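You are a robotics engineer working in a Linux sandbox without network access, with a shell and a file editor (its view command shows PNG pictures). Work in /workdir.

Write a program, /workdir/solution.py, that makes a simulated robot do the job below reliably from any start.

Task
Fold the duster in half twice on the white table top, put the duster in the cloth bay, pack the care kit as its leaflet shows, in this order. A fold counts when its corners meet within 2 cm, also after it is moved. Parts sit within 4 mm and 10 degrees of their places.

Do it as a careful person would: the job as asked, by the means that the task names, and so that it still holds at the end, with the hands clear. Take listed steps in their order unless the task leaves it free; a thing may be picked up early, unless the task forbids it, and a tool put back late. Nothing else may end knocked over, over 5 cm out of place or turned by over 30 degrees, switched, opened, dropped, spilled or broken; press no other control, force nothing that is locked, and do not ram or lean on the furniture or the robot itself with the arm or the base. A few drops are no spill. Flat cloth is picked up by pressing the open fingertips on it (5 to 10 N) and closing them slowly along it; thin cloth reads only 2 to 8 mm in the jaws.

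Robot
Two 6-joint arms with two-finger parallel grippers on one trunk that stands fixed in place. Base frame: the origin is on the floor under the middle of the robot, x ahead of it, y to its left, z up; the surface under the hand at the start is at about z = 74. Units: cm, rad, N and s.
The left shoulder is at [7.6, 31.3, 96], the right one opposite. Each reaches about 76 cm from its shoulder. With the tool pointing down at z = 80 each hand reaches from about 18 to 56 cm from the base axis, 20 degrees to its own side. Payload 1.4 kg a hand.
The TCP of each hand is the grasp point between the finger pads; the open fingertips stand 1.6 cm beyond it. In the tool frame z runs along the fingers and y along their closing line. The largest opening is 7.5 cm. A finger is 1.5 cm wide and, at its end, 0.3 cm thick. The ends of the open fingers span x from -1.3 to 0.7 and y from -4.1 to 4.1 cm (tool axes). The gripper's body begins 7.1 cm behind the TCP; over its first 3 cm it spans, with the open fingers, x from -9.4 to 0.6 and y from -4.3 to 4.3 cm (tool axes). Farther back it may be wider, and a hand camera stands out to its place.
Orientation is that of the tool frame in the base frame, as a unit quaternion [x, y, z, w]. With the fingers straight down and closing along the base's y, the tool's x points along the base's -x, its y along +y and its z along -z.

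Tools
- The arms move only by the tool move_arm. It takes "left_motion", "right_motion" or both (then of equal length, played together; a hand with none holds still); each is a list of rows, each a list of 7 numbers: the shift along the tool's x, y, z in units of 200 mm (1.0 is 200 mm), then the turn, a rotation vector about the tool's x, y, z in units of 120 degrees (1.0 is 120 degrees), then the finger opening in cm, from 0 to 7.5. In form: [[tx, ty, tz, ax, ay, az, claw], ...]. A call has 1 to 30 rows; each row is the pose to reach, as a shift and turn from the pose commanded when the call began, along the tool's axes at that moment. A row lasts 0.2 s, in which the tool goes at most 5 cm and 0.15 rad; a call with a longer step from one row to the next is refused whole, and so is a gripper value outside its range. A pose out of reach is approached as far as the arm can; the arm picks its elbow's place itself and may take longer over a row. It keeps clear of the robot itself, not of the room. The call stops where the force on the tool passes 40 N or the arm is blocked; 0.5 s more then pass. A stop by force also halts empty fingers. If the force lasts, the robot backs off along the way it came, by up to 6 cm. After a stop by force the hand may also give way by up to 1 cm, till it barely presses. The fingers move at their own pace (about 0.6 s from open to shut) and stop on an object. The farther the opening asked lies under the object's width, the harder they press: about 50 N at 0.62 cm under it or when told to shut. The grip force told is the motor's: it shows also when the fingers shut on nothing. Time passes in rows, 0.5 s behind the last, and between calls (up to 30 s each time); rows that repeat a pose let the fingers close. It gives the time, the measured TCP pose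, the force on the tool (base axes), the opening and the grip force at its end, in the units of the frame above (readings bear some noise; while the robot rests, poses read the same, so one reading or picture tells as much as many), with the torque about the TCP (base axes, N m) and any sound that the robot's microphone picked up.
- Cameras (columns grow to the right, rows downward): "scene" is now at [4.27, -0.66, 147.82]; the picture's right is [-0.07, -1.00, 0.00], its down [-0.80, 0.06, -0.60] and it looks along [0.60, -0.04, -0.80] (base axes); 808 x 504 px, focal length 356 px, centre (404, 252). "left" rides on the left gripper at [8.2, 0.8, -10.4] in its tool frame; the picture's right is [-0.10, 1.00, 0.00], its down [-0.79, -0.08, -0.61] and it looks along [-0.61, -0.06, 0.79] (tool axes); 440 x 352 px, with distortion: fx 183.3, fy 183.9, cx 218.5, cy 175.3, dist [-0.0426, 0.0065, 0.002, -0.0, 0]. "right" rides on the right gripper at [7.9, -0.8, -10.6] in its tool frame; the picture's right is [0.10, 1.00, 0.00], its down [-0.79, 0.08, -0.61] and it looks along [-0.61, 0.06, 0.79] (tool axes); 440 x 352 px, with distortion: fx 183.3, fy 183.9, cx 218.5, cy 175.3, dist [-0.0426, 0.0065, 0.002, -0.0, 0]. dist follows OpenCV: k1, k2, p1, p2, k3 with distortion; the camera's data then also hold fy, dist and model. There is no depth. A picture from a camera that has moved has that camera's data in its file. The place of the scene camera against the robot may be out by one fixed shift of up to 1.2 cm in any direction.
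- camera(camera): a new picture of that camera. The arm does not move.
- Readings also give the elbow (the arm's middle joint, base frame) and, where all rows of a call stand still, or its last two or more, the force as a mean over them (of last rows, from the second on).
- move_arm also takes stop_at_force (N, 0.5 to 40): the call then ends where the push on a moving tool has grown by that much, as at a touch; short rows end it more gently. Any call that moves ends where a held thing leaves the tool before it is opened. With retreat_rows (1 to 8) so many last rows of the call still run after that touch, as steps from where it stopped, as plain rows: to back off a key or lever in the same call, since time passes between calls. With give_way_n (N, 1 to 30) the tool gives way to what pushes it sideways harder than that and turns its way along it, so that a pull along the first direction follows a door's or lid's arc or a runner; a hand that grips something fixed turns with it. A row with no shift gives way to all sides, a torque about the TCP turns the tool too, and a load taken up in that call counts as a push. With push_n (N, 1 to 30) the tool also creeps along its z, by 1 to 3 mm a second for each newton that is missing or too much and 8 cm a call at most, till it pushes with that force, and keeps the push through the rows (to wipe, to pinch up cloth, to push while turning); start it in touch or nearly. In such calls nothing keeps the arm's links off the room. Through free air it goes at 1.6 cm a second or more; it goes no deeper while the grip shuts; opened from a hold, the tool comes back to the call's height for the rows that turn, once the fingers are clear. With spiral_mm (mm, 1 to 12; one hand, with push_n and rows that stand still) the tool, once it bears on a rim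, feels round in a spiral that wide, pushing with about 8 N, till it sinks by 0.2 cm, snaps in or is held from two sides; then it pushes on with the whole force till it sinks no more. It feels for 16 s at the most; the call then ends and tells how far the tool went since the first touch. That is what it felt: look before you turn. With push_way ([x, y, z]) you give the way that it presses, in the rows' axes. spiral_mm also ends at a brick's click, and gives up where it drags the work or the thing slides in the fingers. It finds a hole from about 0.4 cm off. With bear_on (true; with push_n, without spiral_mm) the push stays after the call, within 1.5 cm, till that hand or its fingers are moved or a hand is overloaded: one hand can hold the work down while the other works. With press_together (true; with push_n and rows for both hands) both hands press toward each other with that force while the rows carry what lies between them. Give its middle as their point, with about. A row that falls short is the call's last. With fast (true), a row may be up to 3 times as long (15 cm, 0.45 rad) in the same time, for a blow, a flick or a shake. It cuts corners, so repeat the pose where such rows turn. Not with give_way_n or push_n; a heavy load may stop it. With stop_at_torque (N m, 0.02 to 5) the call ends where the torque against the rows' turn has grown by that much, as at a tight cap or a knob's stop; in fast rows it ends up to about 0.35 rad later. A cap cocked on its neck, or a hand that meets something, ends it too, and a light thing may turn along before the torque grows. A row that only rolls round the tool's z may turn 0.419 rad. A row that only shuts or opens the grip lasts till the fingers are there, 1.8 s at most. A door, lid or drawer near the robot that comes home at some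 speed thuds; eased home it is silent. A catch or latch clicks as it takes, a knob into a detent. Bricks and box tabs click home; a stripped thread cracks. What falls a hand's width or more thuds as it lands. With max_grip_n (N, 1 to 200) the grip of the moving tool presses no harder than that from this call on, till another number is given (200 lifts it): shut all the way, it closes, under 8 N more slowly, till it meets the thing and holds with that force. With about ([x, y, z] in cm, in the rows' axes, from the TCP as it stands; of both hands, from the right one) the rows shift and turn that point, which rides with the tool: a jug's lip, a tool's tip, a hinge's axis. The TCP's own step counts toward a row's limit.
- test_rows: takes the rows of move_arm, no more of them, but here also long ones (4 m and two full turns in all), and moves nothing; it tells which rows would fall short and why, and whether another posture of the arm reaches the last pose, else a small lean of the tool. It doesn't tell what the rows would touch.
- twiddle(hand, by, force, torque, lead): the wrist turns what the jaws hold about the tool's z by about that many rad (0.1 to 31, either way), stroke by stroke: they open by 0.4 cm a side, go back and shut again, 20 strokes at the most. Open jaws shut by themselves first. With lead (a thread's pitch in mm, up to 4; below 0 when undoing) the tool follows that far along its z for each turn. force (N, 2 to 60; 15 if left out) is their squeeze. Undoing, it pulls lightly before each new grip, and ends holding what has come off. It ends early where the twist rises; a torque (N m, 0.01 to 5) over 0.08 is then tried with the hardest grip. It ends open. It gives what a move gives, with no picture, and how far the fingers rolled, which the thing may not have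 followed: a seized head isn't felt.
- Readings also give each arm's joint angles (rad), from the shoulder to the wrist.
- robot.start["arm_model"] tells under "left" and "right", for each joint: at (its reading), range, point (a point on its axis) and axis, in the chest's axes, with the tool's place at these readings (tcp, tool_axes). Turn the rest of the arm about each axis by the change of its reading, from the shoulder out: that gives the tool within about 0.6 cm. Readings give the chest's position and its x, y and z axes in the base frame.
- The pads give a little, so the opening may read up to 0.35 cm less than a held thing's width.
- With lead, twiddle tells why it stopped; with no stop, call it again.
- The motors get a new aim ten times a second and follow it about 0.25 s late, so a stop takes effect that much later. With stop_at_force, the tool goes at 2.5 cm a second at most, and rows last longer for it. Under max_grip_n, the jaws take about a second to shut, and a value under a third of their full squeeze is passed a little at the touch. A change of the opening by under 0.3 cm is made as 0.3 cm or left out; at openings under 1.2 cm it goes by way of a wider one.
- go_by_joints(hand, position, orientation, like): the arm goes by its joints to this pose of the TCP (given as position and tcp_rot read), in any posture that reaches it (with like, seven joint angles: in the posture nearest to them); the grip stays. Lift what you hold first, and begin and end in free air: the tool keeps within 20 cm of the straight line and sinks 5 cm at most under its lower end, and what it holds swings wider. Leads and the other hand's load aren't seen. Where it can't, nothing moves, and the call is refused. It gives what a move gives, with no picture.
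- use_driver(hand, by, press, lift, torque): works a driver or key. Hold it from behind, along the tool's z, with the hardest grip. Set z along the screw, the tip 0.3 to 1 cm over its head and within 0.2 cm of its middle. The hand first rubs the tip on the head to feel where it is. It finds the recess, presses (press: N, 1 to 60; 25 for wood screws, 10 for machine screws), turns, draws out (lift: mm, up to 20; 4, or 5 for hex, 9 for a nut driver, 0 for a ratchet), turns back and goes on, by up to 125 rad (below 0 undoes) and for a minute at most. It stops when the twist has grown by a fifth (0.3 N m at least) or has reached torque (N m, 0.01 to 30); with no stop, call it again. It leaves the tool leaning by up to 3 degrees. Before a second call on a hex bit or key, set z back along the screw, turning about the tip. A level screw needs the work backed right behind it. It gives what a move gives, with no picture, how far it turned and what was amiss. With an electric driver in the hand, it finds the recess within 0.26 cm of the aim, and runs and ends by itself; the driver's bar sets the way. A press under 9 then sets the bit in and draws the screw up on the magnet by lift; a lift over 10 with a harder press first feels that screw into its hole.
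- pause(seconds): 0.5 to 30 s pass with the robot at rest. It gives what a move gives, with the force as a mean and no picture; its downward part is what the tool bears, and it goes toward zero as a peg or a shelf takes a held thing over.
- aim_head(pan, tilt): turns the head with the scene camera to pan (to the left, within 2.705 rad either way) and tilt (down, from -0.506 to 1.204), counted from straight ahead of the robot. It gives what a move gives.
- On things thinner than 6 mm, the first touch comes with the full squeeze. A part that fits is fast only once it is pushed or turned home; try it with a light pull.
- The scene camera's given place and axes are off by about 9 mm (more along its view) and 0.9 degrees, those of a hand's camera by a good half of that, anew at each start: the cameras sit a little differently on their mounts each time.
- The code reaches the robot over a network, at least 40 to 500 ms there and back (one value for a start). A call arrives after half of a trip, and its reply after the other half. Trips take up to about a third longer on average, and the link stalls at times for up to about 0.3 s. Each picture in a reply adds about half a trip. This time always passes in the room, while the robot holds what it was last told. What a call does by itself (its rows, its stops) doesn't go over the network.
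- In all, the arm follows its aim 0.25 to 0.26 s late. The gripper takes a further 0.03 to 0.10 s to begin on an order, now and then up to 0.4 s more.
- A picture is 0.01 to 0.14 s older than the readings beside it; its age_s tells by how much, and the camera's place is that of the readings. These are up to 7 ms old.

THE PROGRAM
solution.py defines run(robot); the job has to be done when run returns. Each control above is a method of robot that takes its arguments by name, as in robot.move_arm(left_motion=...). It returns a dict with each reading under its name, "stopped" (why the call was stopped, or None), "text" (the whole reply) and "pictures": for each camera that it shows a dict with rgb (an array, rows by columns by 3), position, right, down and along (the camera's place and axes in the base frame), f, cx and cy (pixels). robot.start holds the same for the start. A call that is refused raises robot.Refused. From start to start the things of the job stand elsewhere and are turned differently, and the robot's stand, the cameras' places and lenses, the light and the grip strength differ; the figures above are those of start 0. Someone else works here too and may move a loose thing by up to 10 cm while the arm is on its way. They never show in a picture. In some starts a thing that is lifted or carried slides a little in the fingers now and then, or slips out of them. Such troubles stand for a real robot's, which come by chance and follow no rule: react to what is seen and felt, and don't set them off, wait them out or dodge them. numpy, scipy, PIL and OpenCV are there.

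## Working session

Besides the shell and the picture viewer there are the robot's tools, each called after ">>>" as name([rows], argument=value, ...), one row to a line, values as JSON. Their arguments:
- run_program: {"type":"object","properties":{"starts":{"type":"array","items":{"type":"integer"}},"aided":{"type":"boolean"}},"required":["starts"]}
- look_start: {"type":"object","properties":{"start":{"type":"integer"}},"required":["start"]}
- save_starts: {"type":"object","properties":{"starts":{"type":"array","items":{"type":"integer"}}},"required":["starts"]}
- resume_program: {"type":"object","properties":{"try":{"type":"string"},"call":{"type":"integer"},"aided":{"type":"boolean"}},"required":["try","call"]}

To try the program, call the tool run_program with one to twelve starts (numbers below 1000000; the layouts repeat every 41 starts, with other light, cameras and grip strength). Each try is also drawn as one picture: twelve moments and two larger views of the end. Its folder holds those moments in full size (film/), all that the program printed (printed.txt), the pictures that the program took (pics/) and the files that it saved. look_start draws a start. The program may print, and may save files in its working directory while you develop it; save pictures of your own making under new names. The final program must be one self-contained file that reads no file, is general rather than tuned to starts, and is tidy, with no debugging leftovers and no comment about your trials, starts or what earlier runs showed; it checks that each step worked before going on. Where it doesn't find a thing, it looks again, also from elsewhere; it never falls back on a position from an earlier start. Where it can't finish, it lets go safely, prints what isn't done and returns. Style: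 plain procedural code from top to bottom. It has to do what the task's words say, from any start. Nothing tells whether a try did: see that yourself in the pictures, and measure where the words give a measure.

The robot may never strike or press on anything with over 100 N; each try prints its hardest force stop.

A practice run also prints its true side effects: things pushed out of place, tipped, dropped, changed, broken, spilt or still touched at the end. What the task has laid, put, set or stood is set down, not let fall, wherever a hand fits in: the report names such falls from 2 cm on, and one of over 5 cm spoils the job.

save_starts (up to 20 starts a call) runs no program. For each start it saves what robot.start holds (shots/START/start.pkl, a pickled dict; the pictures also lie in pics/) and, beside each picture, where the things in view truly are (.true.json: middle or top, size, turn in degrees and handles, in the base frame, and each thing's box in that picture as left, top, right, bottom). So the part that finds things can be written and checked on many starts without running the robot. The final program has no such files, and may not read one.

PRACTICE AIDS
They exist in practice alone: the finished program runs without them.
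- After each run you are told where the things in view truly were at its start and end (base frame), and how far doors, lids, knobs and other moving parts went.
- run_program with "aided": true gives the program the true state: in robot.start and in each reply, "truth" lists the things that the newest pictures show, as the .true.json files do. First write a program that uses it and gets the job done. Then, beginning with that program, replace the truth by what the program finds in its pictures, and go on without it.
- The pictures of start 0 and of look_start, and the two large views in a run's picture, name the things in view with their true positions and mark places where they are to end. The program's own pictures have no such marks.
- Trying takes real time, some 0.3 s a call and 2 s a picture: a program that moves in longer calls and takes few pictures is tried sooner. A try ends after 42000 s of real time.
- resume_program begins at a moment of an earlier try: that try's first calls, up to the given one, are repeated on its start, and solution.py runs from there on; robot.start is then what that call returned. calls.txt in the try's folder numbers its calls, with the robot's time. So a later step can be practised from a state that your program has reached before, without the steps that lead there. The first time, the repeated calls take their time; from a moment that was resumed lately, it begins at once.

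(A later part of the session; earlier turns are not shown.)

```bash
cd /workdir/dev; sed -n 330,510p e_cloth.py
```

```text
    if seen is None:
        pixels = project(view, np.column_stack([grid(spot - 3.5, spot + 3.5, 0.5), np.full(225, z)]))
        covered = sample(np.float32(cloth_mask(view, True)), pixels, 0).sum()
        return hold if covered >= 0.15 * sample(view["free"], pixels, 0).sum() and layers == 1 else None
    turn = wrap(angle_of(seen["inward"]) - angle_of(corner["inward"]))
    R = rot([0, 0, turn])[:2, :2]
    return hold_at(hand, seen["tip"] + R @ (spot - corner["tip"]), hold["yaws"] + turn, hold["pitch"], seen)


def hovering(hold):
    """The pose over a hold from which the hand's camera also sees its corner."""
    p, R = hold["pose"]
    to_corner = hold["corner"]["tip"] - hold["spot"] if hold["corner"] else np.zeros(2)
    return p + at(unit(to_corner) * max(0.3 * norm(to_corner), norm(to_corner) - 2.5), 5.0), R


def take_up(holds, opening=DEEP + OUTSIDE, force=6, layers=1):
    """The hands go to their holds and pinch up the duster; one that gets nothing tries again. Gives the holds taken."""
    S["grip"].update({hand: opening for hand in holds})
    approach({hand: hovering(hold) for hand, hold in holds.items()})
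    hands = list(holds)
    for _ in range(3):
        holds = dict(holds, **{hand: aimed(hand, holds[hand], layers) for hand in hands})
        if not all(holds.values()):
            break
        pinch({hand: holds[hand] for hand in hands}, opening, force)
        hands = [hand for hand in holds if not has_cloth(hand)]
        if not hands:
            return holds
        opening += 0.6 * (layers == 1)
        play([{hand: (*hovering(holds[hand]), opening) for hand in hands}] * 3)
    raise LostHold


def carry_cloth(ways, step=3.0):
    """Takes the hands that hold the duster along their ways. After a stop they go on if they still hold it."""
    frames = rows_through(frames_along(ways, step))
    for _ in range(4):
        if play(frames) or not all(map(has_cloth, ways)):
            break
        nearest = np.argmin([sum(norm(frame[hand][0] - S["pose"][hand][0]) for hand in ways) for frame in frames])
        frames = frames[min(nearest + 2, len(frames) - 1):]
    if not all(has_cloth(hand) and norm(way[-1][0] - S["pose"][hand][0]) < 8 for hand, way in ways.items()):
        raise LostHold


def let_go(*hands, wide=3.0):
    """Opens the fingers close over the table and lifts them off the cloth."""
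    play([{hand: (*raised(S["aim"][hand], 0.05 * k), wide * min(k, 5) / 5) for hand in hands} for k in range(1, 7)])
    travel({hand: [raised(S["aim"][hand], 7.0)] for hand in hands}, step=2.5)


def withdraw(hands=tuple(SIDE)):
    """Takes the hands up and apart, then out of the head's view."""
    ways = {}
    for hand in hands:
        p, R = S["aim"][hand]
        if abs(p[1]) < 40:
            away = p + [max(0.0, 28 - p[0]), 8 * SIDE[hand], 7 * (p[2] < 92)]
            ways[hand] = [(away, wrist_pose(hand, away, wrist_angles(hand, p, R)))]
    if ways:
        travel(ways)
    park(*hands)


def trailing_way(hand):
    """A way that lifts the duster off the table and draws it across the zone, so that its farthest corner trails."""
    side, here = SIDE[hand], tip_of(hand)[:2]
    first, last = S["zone"] + [7, -16 * side], S["zone"] + [12, 18 * side]
    way = [(here, 8 + 2 * level_at(here)), (0.6 * here + 0.4 * (S["zone"] + [12, 0]), 28), (first + [2, 6 * side], 39), (first, 39),
           (0.9 * first + 0.1 * last, 34), (0.1 * first + 0.9 * last, 4), (last, 2)]
    return [holding(hand, spot, height, tool(-0.7 * side, 0.3)) for spot, height in way]


def lay_aside():
    """After a mishap: lays down in the zone what a hand still holds, and takes the hands away."""
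    resync(*SIDE)
    holders = [hand for hand in SIDE if has_cloth(hand)]
    high = any(tip_of(hand)[2] > TABLE_Z + 8 for hand in holders)
    if len(holders) == 2 and high:
        travel(abreast([(2, 20), (20, 2)], max(11.0, norm(between_hands()) - 1)))
    empty = [hand for hand in SIDE if hand not in holders]
    S["grip"].update({hand: 3.0 for hand in empty})
    withdraw(empty)
    if len(holders) == 1 and high:
        travel({holders[0]: trailing_way(holders[0])})
    if holders:
        travel({hand: [raised(S["aim"][hand], min(0.0, TABLE_Z + level_at(tip_of(hand)[:2]) + 2 - tip_of(hand)[2]))]
                for hand in holders})
        let_go(*holders)
    withdraw()


# ---------------------------------------------------------------- spreading the duster

def hanging_stations(x):
    """Stations that lift the duster from where the hands hold it till it hangs free at x."""
    here = (tip_of("left") + tip_of("right"))[0] / 2 - S["zone"][0]
    return [(0.85 * here + 0.15 * x, 13), (0.4 * here + 0.6 * x, 25), (x, HANGS + 4)]


def lay_out(span, length=None):
    """Lifts the duster by both hands and lays it down going away from the robot, so that its lower end trails.
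    If it is not known how it hangs, the hands first draw it taut."""
    first = 21.0 - S["zone"][0] if length else -4.0
    carry_cloth(abreast(hanging_stations(first), span))
    while span - norm(between_hands()) < 1.2 and span < 40 and not length:
        span += 2.5
        carry_cloth(abreast([(first, HANGS + 4)], span))
    if not length:
        span = norm(between_hands())
        length = HANGS - 6 * (span > 31)
    print("taut at", round(norm(between_hands()), 1), gap("left"), gap("right"), tr())  # DEV
    # The lower end first only grazes the table, so that it trails and does not tuck under.
    carry_cloth(abreast([(first, length + 0.8)] * 4 + [(5, length - 0.9), (9, length - 3), (length + 3, 2.2)], span), 2.0)
    let_go("left", "right")
    S["trailing"] = S["zone"]


def edge_holds(corners, top_only, way=1):
    """The plans for both hands at the corners of an edge that faces the robot (way 1) or away from it."""
    pitch = pitch_for(norm(corners["left"]["tip"] - corners["right"]["tip"]) - 2 * INSET)
    return {hand: corner_hold(hand, dict(corner, legs=7.0), way * SIDE[hand], pitch, INSET, inside_for(top_only))
            for hand, corner in corners.items()}


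def by_edge(outline, corners):
    """Hangs the duster by the corners of an edge. If that is a whole hem, it is folded in half; else laid out."""
    top_only = openness(outline) < 0.6
    holds = edge_holds(corners, top_only)
    if not fit_together(holds):
        return False
    top("edge", pts=[hold["spot"] for hold in holds.values()], outline=outline); print("EDGE", top_only)  # DEV
    if not top_only and norm(corners["left"]["tip"] - corners["right"]["tip"]) > 27.6: mark("edge%d" % _N[0])  # DEV
    seen = [hold["corner"] for hold in take_up(holds).values()]
    length = norm(seen[0]["tip"] - seen[1]["tip"])
    whole = not top_only and length > CLOTH - 0.6 and all("blunt" in corner for corner in seen)
    span = norm(between_hands())
    print("   edge %.2f span %.2f" % (length, span), whole, gap("left"), gap("right"))  # DEV
    if not (whole and max(map(gap, SIDE)) < TWO_LAYERS and first_fold(span + TAUT)):
        lay_out(span, HANGS - top_only)
    return True


def turn_out(near, far, holds, mirrored):
    """The near hand takes a corner, the other one the edge beside it. They hang the duster and lay it out sideways,
    so that the corner's other edge comes to face the robot."""
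    take_up(holds)
    side, span = SIDE[near], np.clip(norm(between_hands()), 17.0, 19.5)
    across, out = heading(-0.44 * side), heading(1.13 * side)
    inner = np.array([max(30.0, S["zone"][0] + 3), max(-10.0, S["table"][1] - 7) if near == "left" else 10.0])
    start, way = (inner - out * 2, out) if mirrored else (inner + out * (HANGS + 3), -out)

    def ways(stations):
        return {near: [holding(near, spot, height, tool(angle_of(across), 0.3)) for spot, height in stations],
                far: [holding(far, spot + span * across, max(height, 3.5), tool(bearing(far, spot + span * across)))
                      for spot, height in stations]}

    carry_cloth({hand: [raised(S["aim"][hand], 8.0)] for hand in SIDE})
    carry_cloth(ways([(start + 8 * way + [2, 0], HANGS + 6), (start, HANGS + 6)]))
    stations = ((0, HANGS + 1.5), (2, HANGS - 1), (HANGS + 1, 3.5), (HANGS + 4, 0.8))
    carry_cloth(ways([(start + way * gone, height) for gone, height in stations]))
    let_go(*SIDE, wide=5.0)
    S["trailing"] = start


def by_corner(outline, corner, way):
    """Takes a square corner and the straight edge that leaves it this way round."""
    leg = leg_of(outline, corner, way, 0, 26)
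    near, far = sorted(SIDE, key=lambda hand: SIDE[hand] * (leg[81] - corner["tip"])[1])
    at_corner = corner_hold(near, corner, way, 0.3, min(INSET, 5.0), inside_for(openness(outline) < 0.6))
    for k in (87, 93, 81, 95) if at_corner else ():
        spot = leg[k] + 3.0 * way * left_of(unit(leg[k + 8] - leg[k - 8]))
        holds = {near: at_corner, far: hold_at(far, spot, bearing(far, spot) + np.array([0, 0.5, -0.5, 1, -1]), 0.0)}
        if fit_together(holds):
            top("turn", pts=[hold["spot"] for hold in holds.values()], outline=outline); print("TURN", near, way)  # DEV
            turn_out(near, far, holds, way != SIDE[near])
            return True
    return False
```

```bash
cd /workdir/dev; cat a_core.py
```

```text
"""Folds the duster twice, puts it in the cloth bay and packs the care kit."""
import math
import re

import cv2
import numpy as np
from scipy.optimize import linear_sum_assignment
from scipy.spatial import cKDTree
from scipy.spatial.transform import Rotation

# Lengths are in cm and angles in rad. Poses are (position, axes) in the base frame, corrected by the calibration.
TABLE_Z = 74.0
OPEN = 7.5
UP = np.array([0.0, 0.0, 1.0])
SIDE = {"left": 1.0, "right": -1.0}
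TIP = np.array([0.0, 0.0, 1.6])
FINGERS_DOWN = np.diag([-1.0, 1.0, -1.0])

# The arms' build: a yaw joint on a column, three pitch joints, a side joint and a roll joint.
# The columns stand on a plate, given by its front left top corner.
BASE = {"left": np.array([6.0, 30.0, 96.0]), "right": np.array([6.0, -30.0, 96.0])}
PLATE = np.array([16.3, 46.0, 86.0])
WRIST_IN_TOOL = np.array([-4.4, 0.0, -16.64])
UPPER, FORE, WRIST_LINK, SHOULDER_OUT, FORE_BEND = 26.4, 25.22, 7.39, 2.0, 0.2404
LOW = np.array([-2.58, -1.53, 0.55, -1.535, -1.535, -2.059])
HIGH = np.array([2.58, 2.05, 3.054, 1.535, 1.535, 2.059])

S = {}


class Failed(Exception):
    """A step could not be done."""


# ---------------------------------------------------------------- geometry

def rot(v):
    return cv2.Rodrigues(np.array(v, float))[0]


def rotvec(m):
    return Rotation.from_matrix(m).as_rotvec()


def norm(v):
    return float(np.linalg.norm(v))


def unit(v):
    v = np.asarray(v, float)
    return v / (np.linalg.norm(v, axis=-1, keepdims=True) + 1e-12)


def wrap(angle, period=2 * math.pi):
    return (angle + period / 2) % period - period / 2


def at(xy, z):
    return np.array([xy[0], xy[1], z], float)


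def heading(angle):
    return np.array([math.cos(angle), math.sin(angle)])


def angle_of(v):
    return math.atan2(v[1], v[0])


def left_of(v):
    return np.array([-v[1], v[0]])


def chain(a, b):
    return a[0] + a[1] @ b[0], a[1] @ b[1]


def inverse(a):
    return -a[1].T @ a[0], a[1].T


def raised(pose, height):
    return pose[0] + UP * height, pose[1]


def turned(pose, angle):
    return pose[0], pose[1] @ rot([0, 0, angle])


def nudged(pose, change):
    return pose[0] + change[:3], rot(change[3:6]) @ pose[1]


def robust_fit(errors, x, spread, scales):
    """Finds the x near zero (within about spread) that makes most of the errors small; scales narrow down."""
    x, spread = np.array(x, float), np.asarray(spread, float)
    for scale in scales:
        error = errors(x)
        slope = np.stack([(errors(x + 1e-5 * step) - error) / 1e-5 for step in np.eye(len(x))], 1)
        change = np.zeros(len(x))
        for _ in range(6):
            weighted = slope.T / (scale ** 2 + (error + slope @ change) ** 2)
            change = -np.linalg.solve(weighted @ slope + np.diag(spread ** -2), weighted @ error + x / spread ** 2)
        x += change
    return x


# ---------------------------------------------------------------- the arms' kinematics

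def tool(yaw=0.0, pitch=0.0, roll=0.0):
    """Fingers down, then leaning towards the heading yaw by pitch; they close across that heading."""
    return rot([0, 0, yaw]) @ rot([0, -pitch, 0]) @ rot([roll, 0, 0]) @ FINGERS_DOWN


def bearing(hand, p):
    return angle_of(np.asarray(p, float)[:2] - BASE[hand][:2])


def wrist_axes(angles):
    return rot([0, angles[0] - math.pi, 0]) @ rot([angles[1], 0, 0]) @ FINGERS_DOWN @ rot([0, 0, angles[2]])


def wrist_angles(hand, p, R):
    local = rot([0, 0, -bearing(hand, p + R @ WRIST_IN_TOOL)]) @ R
    z = local[:, 2]
    link = unit([z[0], 0, z[2]])
    x = np.array([link[2], 0, -link[0]])
    return np.array([math.atan2(link[0], link[2]) % (2 * math.pi), math.asin(np.clip(z[1], -1, 1)),
                     math.atan2(np.cross(x, local[:, 0]) @ z, x @ local[:, 0])])


def wrist_pose(hand, p, angles):
    local = wrist_axes(angles)
    across = -(local @ WRIST_IN_TOOL)[1] / max(norm((p - BASE[hand])[:2]), 1e-6)
    return rot([0, 0, bearing(hand, p) - math.asin(np.clip(across, -1, 1))]) @ local


def joints_for(hand, p, R):
    w = p + R @ WRIST_IN_TOOL - BASE[hand]
    aim, side, roll = wrist_angles(hand, p, R)
    out = norm(w[:2]) - WRIST_LINK * math.sin(aim) - SHOULDER_OUT
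    high = w[2] - WRIST_LINK * math.cos(aim)
    bend = math.acos(np.clip((out ** 2 + high ** 2 - UPPER ** 2 - FORE ** 2) / (2 * UPPER * FORE), -1, 1))
    shoulder = math.atan2(out, high) - math.atan2(FORE * math.sin(bend), UPPER + FORE * math.cos(bend))
    elbow = bend + FORE_BEND
    return np.array([angle_of(w), shoulder, elbow, wrap(aim - shoulder - elbow), side, roll])


def pose_for(hand, q):
    links = ((UPPER, q[1]), (FORE, q[1] + q[2] - FORE_BEND), (WRIST_LINK, q[1] + q[2] + q[3]))
    wrist = [SHOULDER_OUT + sum(size * math.sin(a) for size, a in links), 0,
             sum(size * math.cos(a) for size, a in links)]
    turn = rot([0, 0, q[0]])
    R = turn @ wrist_axes([q[1] + q[2] + q[3], q[4], q[5]])
    return BASE[hand] + turn @ wrist - R @ WRIST_IN_TOOL, R


def true_pose(hand, read):
    """Where the tool really is when the motors read this pose."""
    fix = S["fix"][hand]
    return chain(chain(fix["base"], pose_for(hand, joints_for(hand, *read) + fix["joints"])), fix["tool"])


def motor_joints(hand, p, R):
    fix = S["fix"][hand]
    return joints_for(hand, *chain(chain(inverse(fix["base"]), (p, R)), inverse(fix["tool"]))) - fix["joints"]


def margin(hand, p, R, joints=slice(6)):
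    """How far the nearest joint is from its limit at this pose; below zero it is out of reach."""
    q = motor_joints(hand, p, R)
    return float(np.minimum(q - LOW, HIGH - q)[joints].min())


# ---------------------------------------------------------------- moving

def note(reply):
    S["last"] = reply
    for hand in SIDE:
        S["read"][hand] = (np.array(reply[hand + "_position"], float),
                           Rotation.from_quat(reply[hand + "_tcp_rot"]).as_matrix())
        S["pose"][hand] = true_pose(hand, S["read"][hand])
    return reply


def resync(*hands):
    """Takes the pose that a hand has reached as the one commanded."""
    for hand in hands:
        S["sent"][hand], S["aim"][hand] = S["read"][hand], S["pose"][hand]


def other_hand(hand):
    return "left" if hand == "right" else "right"


def gap(hand):
    return S["last"][hand + "_finger_gap"]


def row_of(step, opening):
    return [float(v) for v in (*step[0] / 20, *rotvec(step[1]) / math.radians(120), opening)]


def play(frames, **options):
    """Runs rows given as {hand: (position, axes, opening)}; tells whether all of them ran in full."""
    frames = rows_through(frames)
    for first in range(0, len(frames), 30):
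        chunk = frames[first:first + 30]
        motions, sent = {}, {}
        for hand in chunk[0]:
            motions[hand + "_motion"] = []
            for p, R, opening in (frame[hand] for frame in chunk):
                sent[hand] = pose_for(hand, motor_joints(hand, p, R))
                motions[hand + "_motion"].append(row_of(chain(inverse(S["sent"][hand]), sent[hand]), opening))
        reply = note(S["robot"].move_arm(**motions, **options))
        whole = not reply["stopped"] and "hand out of reach" not in reply["text"]
        for hand, (p, R, opening) in chunk[-1].items():
            S["grip"][hand], S["sent"][hand], S["aim"][hand] = opening, sent[hand], (p, R)
            if not whole or "push_n" in options or norm(p - S["pose"][hand][0]) > 6:
                resync(hand)
        if not whole:
            print("   PLAY", reply["stopped"], [l for l in reply["text"].split("\n") if "out of reach" in l])  # DEV
            return False
    return True


def rows_through(frames, step=4.6):
    """Fills in rows between frames so that no hand passes the limits of a row."""
    last = {hand: S["aim"][hand] for hand in frames[0]}
    rows = []
    for frame in frames:
        turns = {hand: rotvec(last[hand][1].T @ frame[hand][1]) for hand in frame}
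        count = max(1, *(math.ceil(max(norm(frame[hand][0] - last[hand][0]) / step, norm(turns[hand]) / 0.135))
                         for hand in frame))
        for share in np.arange(1, count + 1) / count:
            rows.append({hand: (last[hand][0] + (p - last[hand][0]) * share,
                                last[hand][1] @ rot(turns[hand] * share), opening)
                         for hand, (p, _, opening) in frame.items()})
        last = {hand: frame[hand][:2] for hand in frame}
    return rows


def reachable_pose(hand, p, angles):
    """The pose with these wrist angles, the fingers leaning outwards as much as the reach needs."""
    for lean in np.arange(0, 1.5, 0.015):
        R = wrist_pose(hand, p, angles - [lean, 0, 0])
        if margin(hand, p, R, slice(1, 4)) > 0.04:
            return R
    return wrist_pose(hand, p, angles)


def frames_along(ways, step=4.0):
    """Frames that take each hand through its list of (position, axes); the hands pass their way points together."""
    last = {hand: (S["aim"][hand][0], wrist_angles(hand, *S["aim"][hand])) for hand in ways}
    frames = []
    for goals in zip(*ways.values()):
        goals = {hand: (p, wrist_angles(hand, p, R)) for hand, (p, R) in zip(ways, goals)}
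        count = max(1, *(math.ceil(max(norm(p - last[hand][0]) / step, np.abs(a - last[hand][1]).max() / 0.115))
                         for hand, (p, a) in goals.items()))
        for share in np.arange(1, count + 1) / count:
            frame = {}
            for hand, (p, angles) in goals.items():
                p0, angles0 = last[hand]
                between = p0 + (p - p0) * share
                frame[hand] = (between, reachable_pose(hand, between, angles0 + (angles - angles0) * share),
                               S["grip"][hand])
            frames.append(frame)
        last = goals
    return frames


def travel(ways, step=4.0, **options):
    return play(frames_along(ways, step), **options)


def accepted(ways):
    """Asks the robot whether the hands could take their ways, from the second pose on, without meeting the robot itself."""
    motions = {hand + "_motion": [row_of(chain(inverse(S["sent"][hand]), pose_for(hand, motor_joints(hand, *pose))),
                                         S["grip"][hand]) for pose in way] for hand, way in ways.items()}
    short = " ".join(re.findall(r"fall short: row ([\d, ]+)", S["robot"].test_rows(**motions)["text"]))
    return all(row == "1" for row in re.findall(r"\d+", short))


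def has_room(hand, pose, spare=0.7):
    """Whether the hand keeps clear of the robot's own body at this pose, with some room to spare."""
    p, R = pose
    return p[0] > 33 or p[2] > 98 and abs(p[1]) > 50 or accepted({hand: [(p + [10, 0, 8], R), (p + [0, 0, 3], R), (p - [spare, 0, 0], R)]})


def with_room(hand, pose):
    """The same pose, moved as far ahead as it takes to clear the robot's own body."""
    return next(moved for moved in ((pose[0] + [ahead, 0, 0], pose[1]) for ahead in range(0, 32, 2))
                if has_room(hand, moved))


def straight(hand, p, R=None, step=3.0, rest=0, **options):
    """Moves in a straight line without changing the lean for the sake of reach."""
    frame = {hand: (np.asarray(p, float), S["aim"][hand][1] if R is None else R, S["grip"][hand])}
    return play(rows_through([frame], step) + [frame] * rest, **options)


def set_grip(hands, openings, **options):
    return play([{hand: (*S["aim"][hand], opening) for hand in hands} for opening in openings], **options)


def park(*hands):
    """Lifts the hands and takes them to the sides, out of the scene camera's way."""
    ways = {}
    for hand in hands:
        p, R = S["aim"][hand]
        rest = (np.array([22.0, 52.0 * SIDE[hand], 100.0]), tool(0.9 * SIDE[hand], 0.1))
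        if norm(p - rest[0]) > 3:
            up = with_room(hand, (at(p, max(p[2], 94.0)), R))
            ways[hand] = [up, (np.array([max(up[0][0], 30.0), up[0][1], up[0][2]]), R) if abs(p[1]) < 44 else up, rest]
    if ways and not travel(ways):
        for hand, way in ways.items():
            if not travel({hand: [(S["aim"][hand][0] + [6, 0, 3], S["aim"][hand][1]), way[-1]]}):
                regain_posture(hand, way[-1])


def regain_posture(hand, pose):
    """Takes an arm that is stuck, as with its elbow bent the wrong way, to this pose by its joints."""
    q = motor_joints(hand, *pose)
    p, R = pose_for(hand, q)
    try:
        note(S["robot"].go_by_joints(hand=hand, position=p.tolist(), like=np.insert(q, 2, 0.0).tolist(),
                                     orientation=Rotation.from_matrix(R).as_quat().tolist()))
    except S["robot"].Refused as refusal:
        print("The arm cannot be moved by its joints:", refusal)
    resync(hand)


# ---------------------------------------------------------------- cameras

def camera_of(shot):
    axes = np.array([shot["right"], shot["down"], shot["along"]], float).T
    return {"pose": (np.array(shot["position"], float), Rotation.from_matrix(axes).as_matrix()),
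            "f": np.array([shot["f"], shot.get("fy", shot["f"])], float),
            "c": np.array([shot["cx"], shot["cy"]], float),
            "dist": np.array(shot.get("dist", np.zeros(5)), float), "rgb": np.asarray(shot["rgb"], np.uint8)}


def raw_picture(name):
    reply = S["robot"].camera(camera=name)
    S["truth"] = {t["name"]: t for t in reply.get("truth", [])}  # DEV
    return dict(camera_of(reply["pictures"][name]), name=name, gap=gap(name) if name in SIDE else None)


def calibrated(cam):
    """The same picture with the camera's true pose; of a hand's camera also with the tool's pose at that moment."""
    fix = S["fix"][cam["name"]]
    if cam["name"] == "scene":
        return dict(cam, pose=nudged(cam["pose"], fix))
    held_at = true_pose(cam["name"], chain(cam["pose"], inverse(fix["told mount"])))
    return dict(cam, pose=chain(held_at, fix["mount"]), tool=held_at)


def picture(name):
    return calibrated(raw_picture(name))


def distort(xy, k):
    x, y = xy[..., 0], xy[..., 1]
    r2 = np.minimum(x * x + y * y, 3.5)
    radial = 1 + r2 * (k[0] + r2 * (k[1] + r2 * k[4]))
    return np.stack([x * radial + 2 * k[2] * x * y + k[3] * (r2 + 2 * x * x),
                     y * radial + k[2] * (r2 + 2 * y * y) + 2 * k[3] * x * y], -1)


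def project(cam, points):
    q = (np.asarray(points, float) - cam["pose"][0]) @ cam["pose"][1]
    return distort(q[..., :2] / np.maximum(q[..., 2:], 0.01), cam["dist"]) * cam["f"] + cam["c"]


def sights(cam, pixels):
    """The unit rays through these pixels in the camera's own axes."""
    seen = (np.asarray(pixels, float) - cam["c"]) / cam["f"]
    xy = seen.copy()
    for _ in range(8):
        xy += seen - distort(xy, cam["dist"])
    return unit(np.concatenate([xy, np.ones_like(xy[..., :1])], -1))


def on_plane(cam, pixels, z):
    p, R = cam["pose"]
    rays = sights(cam, pixels) @ R.T
    return p + rays * ((z - p[2]) / np.minimum(rays[..., 2], -1e-3))[..., None]


def sample(image, pixels, outside=None):
    """The image's values at these pixels; beyond its border outside, or else the border's."""
    pixels = np.clip(pixels, -1e4, 1e4).astype(np.float32)
    flat = pixels.reshape(-1, 2)
    padded = np.zeros((-(-len(flat) // 256) * 256, 2), np.float32)
    padded[:len(flat)] = flat
    border = cv2.BORDER_REPLICATE if outside is None else cv2.BORDER_CONSTANT
    values = cv2.remap(image, padded.reshape(-1, 256, 2), None, cv2.INTER_LINEAR, borderMode=border,
                       borderValue=[outside or 0] * 4)
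    return values.reshape(-1, *image.shape[2:])[:len(flat)].reshape(pixels.shape[:-1] + image.shape[2:])
```

```bash
cd /workdir/dev; cat dbg2.py dbg3.py; cat v2.py; diff e_cloth_v11.py e_cloth.py
```

```text
import pickle, builtins
_LOGF=open('log.txt','w')
def print(*a):
    builtins.print('%6.1f'%S.get('last',{}).get('time',0),*a,file=_LOGF); _LOGF.flush()
np.set_printoptions(suppress=True,precision=2,linewidth=200)
d=math.radians
_N=[0]
TN={'pot':'touch up pot','tin':'green beeswax tin','bottle':'worktop oil bottle','cork':'cork block',**{c:c+' filler stick' for c in ("black", "brown", "yellow", "white")}}
def tr():
    t=S.get('truth',{}).get('duster')
    return t and (t['own_corners'],t['lies_open'],t['top_z'])
def keep(cam,tag,pts=(),shapes=(),k=1):
    _N[0]+=1
    im=cv2.resize(cam['rgb'][:,:,::-1],None,fx=k,fy=k,interpolation=cv2.INTER_CUBIC).copy()
    for p in pts:
        u=(project(cam,p)+.5)*k-.5; cv2.drawMarker(im,(int(round(u[0])),int(round(u[1]))),(255,0,0),cv2.MARKER_CROSS,9,1)
    for sh,pose in shapes:
        _,px,_,ok=edges_seen(sh,cam,pose[0][None],pose[1])
        for u in (px[ok]+.5)*k-.5: cv2.circle(im,(int(round(u[0])),int(round(u[1]))),0,(255,255,0),-1)
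    cv2.imwrite(f's{_N[0]:03d}_{tag}.png',im if cam['name']=='scene' else im[::-1,::-1])
def snap(name='scene',tag=''):
    c=picture(name); keep(c,name+tag); print('snap',_N[0],name,tag,tr()); return c
def st(h,tag=''):
    l=S['last']; print(tag,h,'p',S['pose'][h][0],'aim',S['aim'][h][0],'F',l[h+'_ft_force'],'T',l[h+'_wrist_torque'],'gap',l[h+'_finger_gap'],l[h+'_gripper_force'],l['stopped'])
def top(tag='',cam=None,pts=(),k=7,c=None):
    cam=cam or picture('scene'); _N[0]+=1
    c=c if c is not None else S['zone']['middle']
    x1,y1=c[0]+25,c[1]+25
    X,Y=np.meshgrid(x1-np.arange(50*k)/k,y1-np.arange(50*k)/k,indexing='ij')
    im=sample(cam['rgb'],project(cam,np.stack([X,Y,0*X+74.2],-1)))[:,:,::-1].copy()
    t=S['truth'].get('duster')
    if t:
        for i,q in enumerate(t['own_corners']): cv2.putText(im,str(i),(int((y1-q[1])*k)-4,int((x1-q[0])*k)+4),0,0.5,(255,0,0),1)
    for q in pts: cv2.drawMarker(im,(int((y1-q[1])*k),int((x1-q[0])*k)),(0,160,0),cv2.MARKER_CROSS,9,1)
    cv2.imwrite(f's{_N[0]:03d}_{tag}.png',im)
    print('top',_N[0],tag,tr())
    return cam
def dist():
    if not tr(): return
    C=np.array(tr()[0]); print('   dist',[round(norm(C[i]-C[j]),1) for i,j in((0,1),(1,2),(2,3),(3,0),(0,2),(1,3))])
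def dump(tag):
    pickle.dump({k:v for k,v in S.items() if k not in('robot','last')},open(f'state_{tag}.pkl','wb'))

def top(tag='',cam=None,outline=None,k=6,c=None,pts=()):
    cam=cam or picture('scene'); _N[0]+=1
    c=c if c is not None else S['zone']+[14,0]
    x1,y1=c[0]+24,c[1]+25
    X,Y=np.meshgrid(x1-np.arange(48*k)/k,y1-np.arange(50*k)/k,indexing='ij')
    im=sample(cam['rgb'],project(cam,np.stack([X,Y,0*X+74.2],-1)))[:,:,::-1].copy()
    px=lambda q:(int((y1-q[1])*k),int((x1-q[0])*k))
    t=S['truth'].get('duster'); off=gauge()
    if t:
        for i,q in enumerate(t['own_corners']):
            u=px(np.array(q[:2])+off); cv2.putText(im,str(i),(u[0]-4,u[1]+4),0,0.45,(255,0,0),1)
    if outline is not None:
        for q in corners_of(outline):
            if q['flaw']<1.5: cv2.line(im,px(q['tip']-q['inward']*2.5),px(q['tip']-q['inward']*1),(0,160,0) if q['flaw']<1 else (0,0,255),2)
    for q in pts: cv2.drawMarker(im,px(q),(0,160,0),cv2.MARKER_CROSS,9,1)
    cv2.imwrite(f's{_N[0]:03d}_T{tag}.png',im)
    print('top',_N[0],tag,tr(),'area',outline is not None and round(area_of(outline)), dists())
    return cam
def gauge():
    t=S['truth'].get('care kit caddy')
    if t and 'gauge' not in S: S['gauge']=S['caddy'][0][:2]-t['centre'][:2]
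    return S.get('gauge',np.zeros(2))
def dists():
    if not tr(): return
    C=np.array(tr()[0]); return [round(norm(C[i]-C[j]),1) for i,j in((0,1),(1,2),(2,3),(3,0),(0,2),(1,3))]
def near_corner(p):
    if not tr(): return
    E=np.array(tr()[0])[:,:2]+gauge()-p; i=int(np.linalg.norm(E,axis=1).argmin()); return i,E[i].round(1)
def resume(robot,run,tag):
    begin(robot); keepers={k:S[k] for k in('robot','last')}
    S.update(pickle.load(open(f'/workdir/runs/{run}/state_{tag}.pkl','rb'))); S.update(keepers); note(robot.start)
def mark(tag):
    note(S['robot'].pause(seconds=0.5)); dump(tag); print('MARK',tag)
def watch(hand, tag):
    keep(look(hand), hand + '_' + tag.replace(' ', '')); print(tag, tr(), dists(), gap(hand), 'tip', tip_of(hand))
def pairs(ahead):
    if not tr(): return
    C=np.array(tr()[0]); A=np.array([[*ahead,0],[*left_of(ahead),0],[0,0,1]]); m=C.mean(0); m[2]=74
    return 'in frame', ((C-m)@A.T).round(1).tolist()
def variant():
    import os
    for k in range(1000):
        try: os.mkdir(f'/tmp/variant/{k}'); return k
        except FileExistsError: pass
def set_layers(outline):
    if not tr(): return
    C=np.array(tr()[0]); o=np.argsort(C[:,0]); far,near=list(o[2:]),list(o[:2])
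    mate={f:next((n for n in near if (n-f)%2),near[0]) for f in far}
    far.sort(key=lambda f:C[f,2]+C[mate[f],2])
    S['layers']=[far[0],far[1],mate[far[1]],mate[far[0]]]
def layers(ahead):
    if not tr() or 'layers' not in S: return
    S['truth']={t['name']:t for t in S['last'].get('truth',[])} if S['last'].get('truth') and 0 else S['truth']
    C=np.array(tr()[0])[S['layers']]; A=np.array([[*ahead,0],[*left_of(ahead),0],[0,0,1]])
    return ' '.join('(%.1f %.1f %.1f)'%tuple(v) for v in ((C-at(C[0],74))@A.T)[1:])+' max %.1f'%max(dists())
def sample_view(view,tag,ahead):
    _N[0]+=1
    pickle.dump(dict(view={k:view[k] for k in('pose','f','c','dist','rgb','name','gap','tool')},truth=tr(),gauge=gauge(),
        S={k:v for k,v in S.items() if k in('fix','own gripper','caddy','table','parts','layers','open corner','zone','far')}),open(f'v{_N[0]:03d}_{tag}.pkl','wb'))
    keep(view,tag); print(tag.upper(),layers(ahead))
def strip_err(ahead):
    if not tr(): return
    C=np.array(tr()[0]); A=np.array([[*ahead,0],[*left_of(ahead),0],[0,0,1]]); Q=(C-C.mean(0))@A.T
    o=np.argsort(-Q[:,1]); out=[]
    for pair in (o[:2],o[2:]):
        b,t=sorted(pair,key=lambda i:C[i,2]); out.append('(%.1f %.1f %.1f)'%tuple(Q[t]-Q[b]))
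    return ' '.join(out)
def side_view(hand,corner,ahead,yaw,pitch,tag):
    S['grip'][hand]=OPEN
    R=tool(yaw,pitch); cam=R@np.array([8.0,0,-12.1])
    ok=travel({hand:[holding(hand,corner+heading(yaw)*(1.5),2.6,R)]})
    view=look(hand); S['far']=(corner,ahead); sample_view(view,tag,ahead)
def samples1(end,ahead):
    S.pop('layers',None); S['ahead']=ahead
    watch('left','released'); watch('right','released'); print('FOLDED',strip_err(ahead))
def samples2(end,ahead,width):
    S['ahead']=ahead
    watch('left','released'); print('RELEASED',layers(ahead))
def ironed(hand,tip,outward):
    play([{hand:(S['aim'][hand][0]-at(outward*3.0,0),S['aim'][hand][1],OPEN)}]*4)
    view=look(hand); S['far']=(tip,outward); sample_view(view,('one' if S['folds']==1 else 'two')+hand,S['ahead'])
    print('IRONED',hand,strip_err(S['ahead']) if S['folds']==1 else layers(S['ahead']), 'moved', near_corner(tip))

def corner_now(i):
    raw_picture('scene'); return (np.array(tr()[0][i]) + at(gauge(), -74)).round(2)

def hold_flat(hand, i, spot, yaw, times):
    S['grip'][hand] = 0.0
    pose = holding(hand, spot, 0.0, tool(yaw, 0.0))
    go_over(hand, raised(pose, 5))
    for t in times:
        play(rows_through([{hand: (*raised(pose, up), 0.0)} for up in (1.0, -0.3, -0.3, -0.3)], 1.5))
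        keep(look(hand), 'pressed'); print('PRESSED', t, tip_of(hand), S['last'][hand + '_ft_force'], corner_now(i))
        if t: note(S['robot'].pause(seconds=t))
        travel({hand: [raised(pose, 5)] * 4})
        keep(look(hand), 'after'); print('AFTER', corner_now(i))

def flat_grip(hand, i, tip, inward, way, times):
    hold = corner_hold(hand, {'tip': tip, 'inward': inward}, way, 0.2, 1.0, (SHALLOW - OUTSIDE) / 2)
    for t in times:
        try:
            pose = take_up({hand: hold}, SHALLOW + OUTSIDE)[hand]['pose']
        except LostHold:
            print('LOST'); return
        keep(look(hand), 'got'); print('GOT', t, gap(hand), tip_of(hand), corner_now(i))
        note(S['robot'].pause(seconds=t))
        travel({hand: [raised(pose, 1.0)]}); let_go(hand)
        keep(look(hand), 'after'); print('AFTER', corner_now(i))

def run(robot):
    resume(robot, '124_start14', 'edge19'); resync('left', 'right')
    c = corner_now(3); print('C3', c)
    hold_flat('left', 3, c[:2] + [0.2, -0.2], -0.78, (0, 10, 30))
    flat_grip('left', 3, c[:2], unit([1, -1.0]), 1, (1, 20)); park('left')
    c = corner_now(1); print('C1', c)
    hold_flat('right', 1, c[:2] + [-0.3, 0.3], 0.3, (0, 10, 30))
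    c = corner_now(0); print('C0', c)
    flat_grip('right', 0, c[:2], unit([1, 1.0]), -1, (1, 20))
133,134c133,135
< # The hands face each other over the edge that they hold, this far in from its corners.
< INSET = 2.4
---
> # A pinch leaves a crease, which would curl a corner. So the hands hold an edge this far in from its corners,
> # and a point that sticks out this far from its tip.
> INSET, OFF_TIP = 5.0, 6.5
341c342,343
<     return p + at(0.3 * (hold["corner"]["tip"] - hold["spot"]) if hold["corner"] else (0, 0), 5.0), R
---
>     to_corner = hold["corner"]["tip"] - hold["spot"] if hold["corner"] else np.zeros(2)
>     return p + at(unit(to_corner) * max(0.3 * norm(to_corner), norm(to_corner) - 2.5), 5.0), R
450c452
<     return {hand: corner_hold(hand, corner, way * SIDE[hand], pitch, INSET, inside_for(top_only))
---
>     return {hand: corner_hold(hand, dict(corner, legs=7.0), way * SIDE[hand], pitch, INSET, inside_for(top_only))
464,465c466
<     whole = not top_only and length > CLOTH - 0.6 and not any(corner.get("blunt", True) for corner in seen)
<     whole = whole or S.get("lenient") and length > 27.5  # DEV
---
>     whole = not top_only and length > CLOTH - 0.6 and all("blunt" in corner for corner in seen)
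499,500c500,501
<     at_corner = corner_hold(near, corner, way, 0.3, INSET, inside_for(openness(outline) < 0.6))
<     for k in (81, 89, 73, 95) if at_corner else ():
---
>     at_corner = corner_hold(near, corner, way, 0.3, min(INSET, 5.0), inside_for(openness(outline) < 0.6))
>     for k in (87, 93, 81, 95) if at_corner else ():
510c511
< def end_hold(hand, end, other):
---
> def end_hold(hand, outline, end, other):
512,515c513,518
<     along = other - end["tip"]
<     inward = unit(end["inward"] + 0.3 * unit(along))
<     return hold_at(hand, end["tip"] + 2.7 * inward, [angle_of(inward + weight * unit(along)) for weight in (0.5, 2, 9)],
<                    pitch_for(norm(along) - 4))
---
>     sides = [next((point for point in leg_of(outline, end, way, 0, 20) if norm(point - end["tip"]) > 8), end["tip"])
>              for way in (1, -1)]
>     inward = unit(np.mean(sides, 0) - end["tip"] + end["inward"] + unit(other - end["tip"]))
>     spot = end["tip"] + OFF_TIP * inward
>     return hold_at(hand, spot, [angle_of(inward + weight * unit(other - spot)) for weight in (0.8, 2, 9)],
>                    pitch_for(norm(other - spot)))
520c523,524
<     holds = {"left": end_hold("left", left, right["tip"]), "right": end_hold("right", right, left["tip"])}
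---
>     holds = {hand: end_hold(hand, outline, end, other["tip"] + OFF_TIP * other["inward"])
>              for hand, end, other in (("left", left, right), ("right", right, left))}
533c537
<         hold = hold_at(hand, edge + 4.2 * inward, angle_of(inward) + np.array([0, 0.5, -0.5, math.pi, 1, -1]), 0.1)
---
>         hold = hold_at(hand, edge + (OFF_TIP - 1) * inward, angle_of(inward) + np.array([0, 0.5, -0.5, math.pi, 1, -1]), 0.1)
542,543c546,548
<     tail = max(corners_of(see_cloth("tail")), key=lambda end: norm(end["tip"] - held), default=None)
<     hold = tail and norm(tail["tip"] - held) > 18 and end_hold(other, tail, held)
---
>     outline = see_cloth("tail")
>     tail = max(corners_of(outline), key=lambda end: norm(end["tip"] - held), default=None)
>     hold = tail and norm(tail["tip"] - held) > 20 and end_hold(other, outline, tail, held)
567c572
<             if unit(between)[1] > 0.5 and length > 17:
---
>             if unit(between)[1] > 0.5 and length > 22:
593c598
< FOLDING = [(10.5, 20), (15, 17.3), (18.3, 14.5), (16, 11), (13, 9.2), (9.5, 6.3, 0.3 * TRAIL)]
---
> FOLDING = [(1, HANGS - 0.9), (5, 23), (10.5, 20), (15, 17.3), (18.3, 14.5), (16, 11), (13, 9.2), (9.5, 6.3, 0.3 * TRAIL)]
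601,606c606,607
<     return {hand: {"tip": end + side * width / 2 * along, "inward": unit(-outward - side * along)} for hand, side in SIDE.items()}
< 
< 
< def far_corners(end, width, z):
<     """By hand, the corners of the end that lies on the table, as the hands' cameras show them."""
<     return {hand: corner_in(look(hand), corner, 4.0, z) for hand, corner in end_corners(end, heading(0), width).items()}
---
>     return {hand: {"tip": end + side * width / 2 * along, "inward": unit(-outward - side * along), "legs": 7.0}
>             for hand, side in SIDE.items()}
632,645c633,645
<     end = np.array([max(42.5, S["zone"][0] + 14.5), S["zone"][1]])
<     for _ in range(3):
<         carry_cloth(abreast(hanging_stations(end[0] + 8 - S["zone"][0]), span))
<         carry_cloth(facing(end, heading(0), span, [(-8, HANGS + 0.8)] * 4 + [(1, HANGS - 0.9), (5, 23)] + FOLDING), 1.5)
<         far = far_corners(end, CLOTH, CLOTH_Z)
<         between = all(corner and not corner["blunt"] for corner in far.values()) and far["left"]["tip"] - far["right"]["tip"]
<         print("FAR", between, norm(between), tr())  # DEV
<         if abs(norm(between) - CLOTH - 0.15) < 1.05:
<             end, ahead = (far["left"]["tip"] + far["right"]["tip"]) / 2, -left_of(unit(between))
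<             lay_on(end, ahead, span, 1.1)
<             S["folds"] = 1
<             samples1(end, ahead)  # DEV
<             return True
<     return False
---
>     end = np.array([max(43.0, S["zone"][0] + 14.5), max(0.5, S["zone"][1])])
>     carry_cloth(abreast(hanging_stations(end[0] + 8 - S["zone"][0]), span))
>     carry_cloth(facing(end, heading(0), span, [(-8, HANGS + 2)] + [(-8, HANGS + 0.8)] * 4 + FOLDING), 1.5)
>     far = {hand: corner_in(look(hand), corner, 4.0) for hand, corner in end_corners(end, heading(0), CLOTH).items()}
>     between = all(far.values()) and far["left"]["tip"] - far["right"]["tip"]
>     print("FAR", between, norm(between), tr())  # DEV
>     if abs(norm(between) - CLOTH - 0.15) > 1.2:
>         return False
>     end, ahead = (far["left"]["tip"] + far["right"]["tip"]) / 2, -left_of(unit(between))
>     lay_on(end, ahead, span, 1.1)
>     S["folds"] = 1
>     samples1(end, ahead)  # DEV
>     return True
764c764
<     S["zone"] = np.array([max(25.0, x - 33), max(y + 1.5, -2.5)])
---
>     S["zone"] = np.array([max(25.0, x - 33), max(y + 1.5, -1.5)])
```

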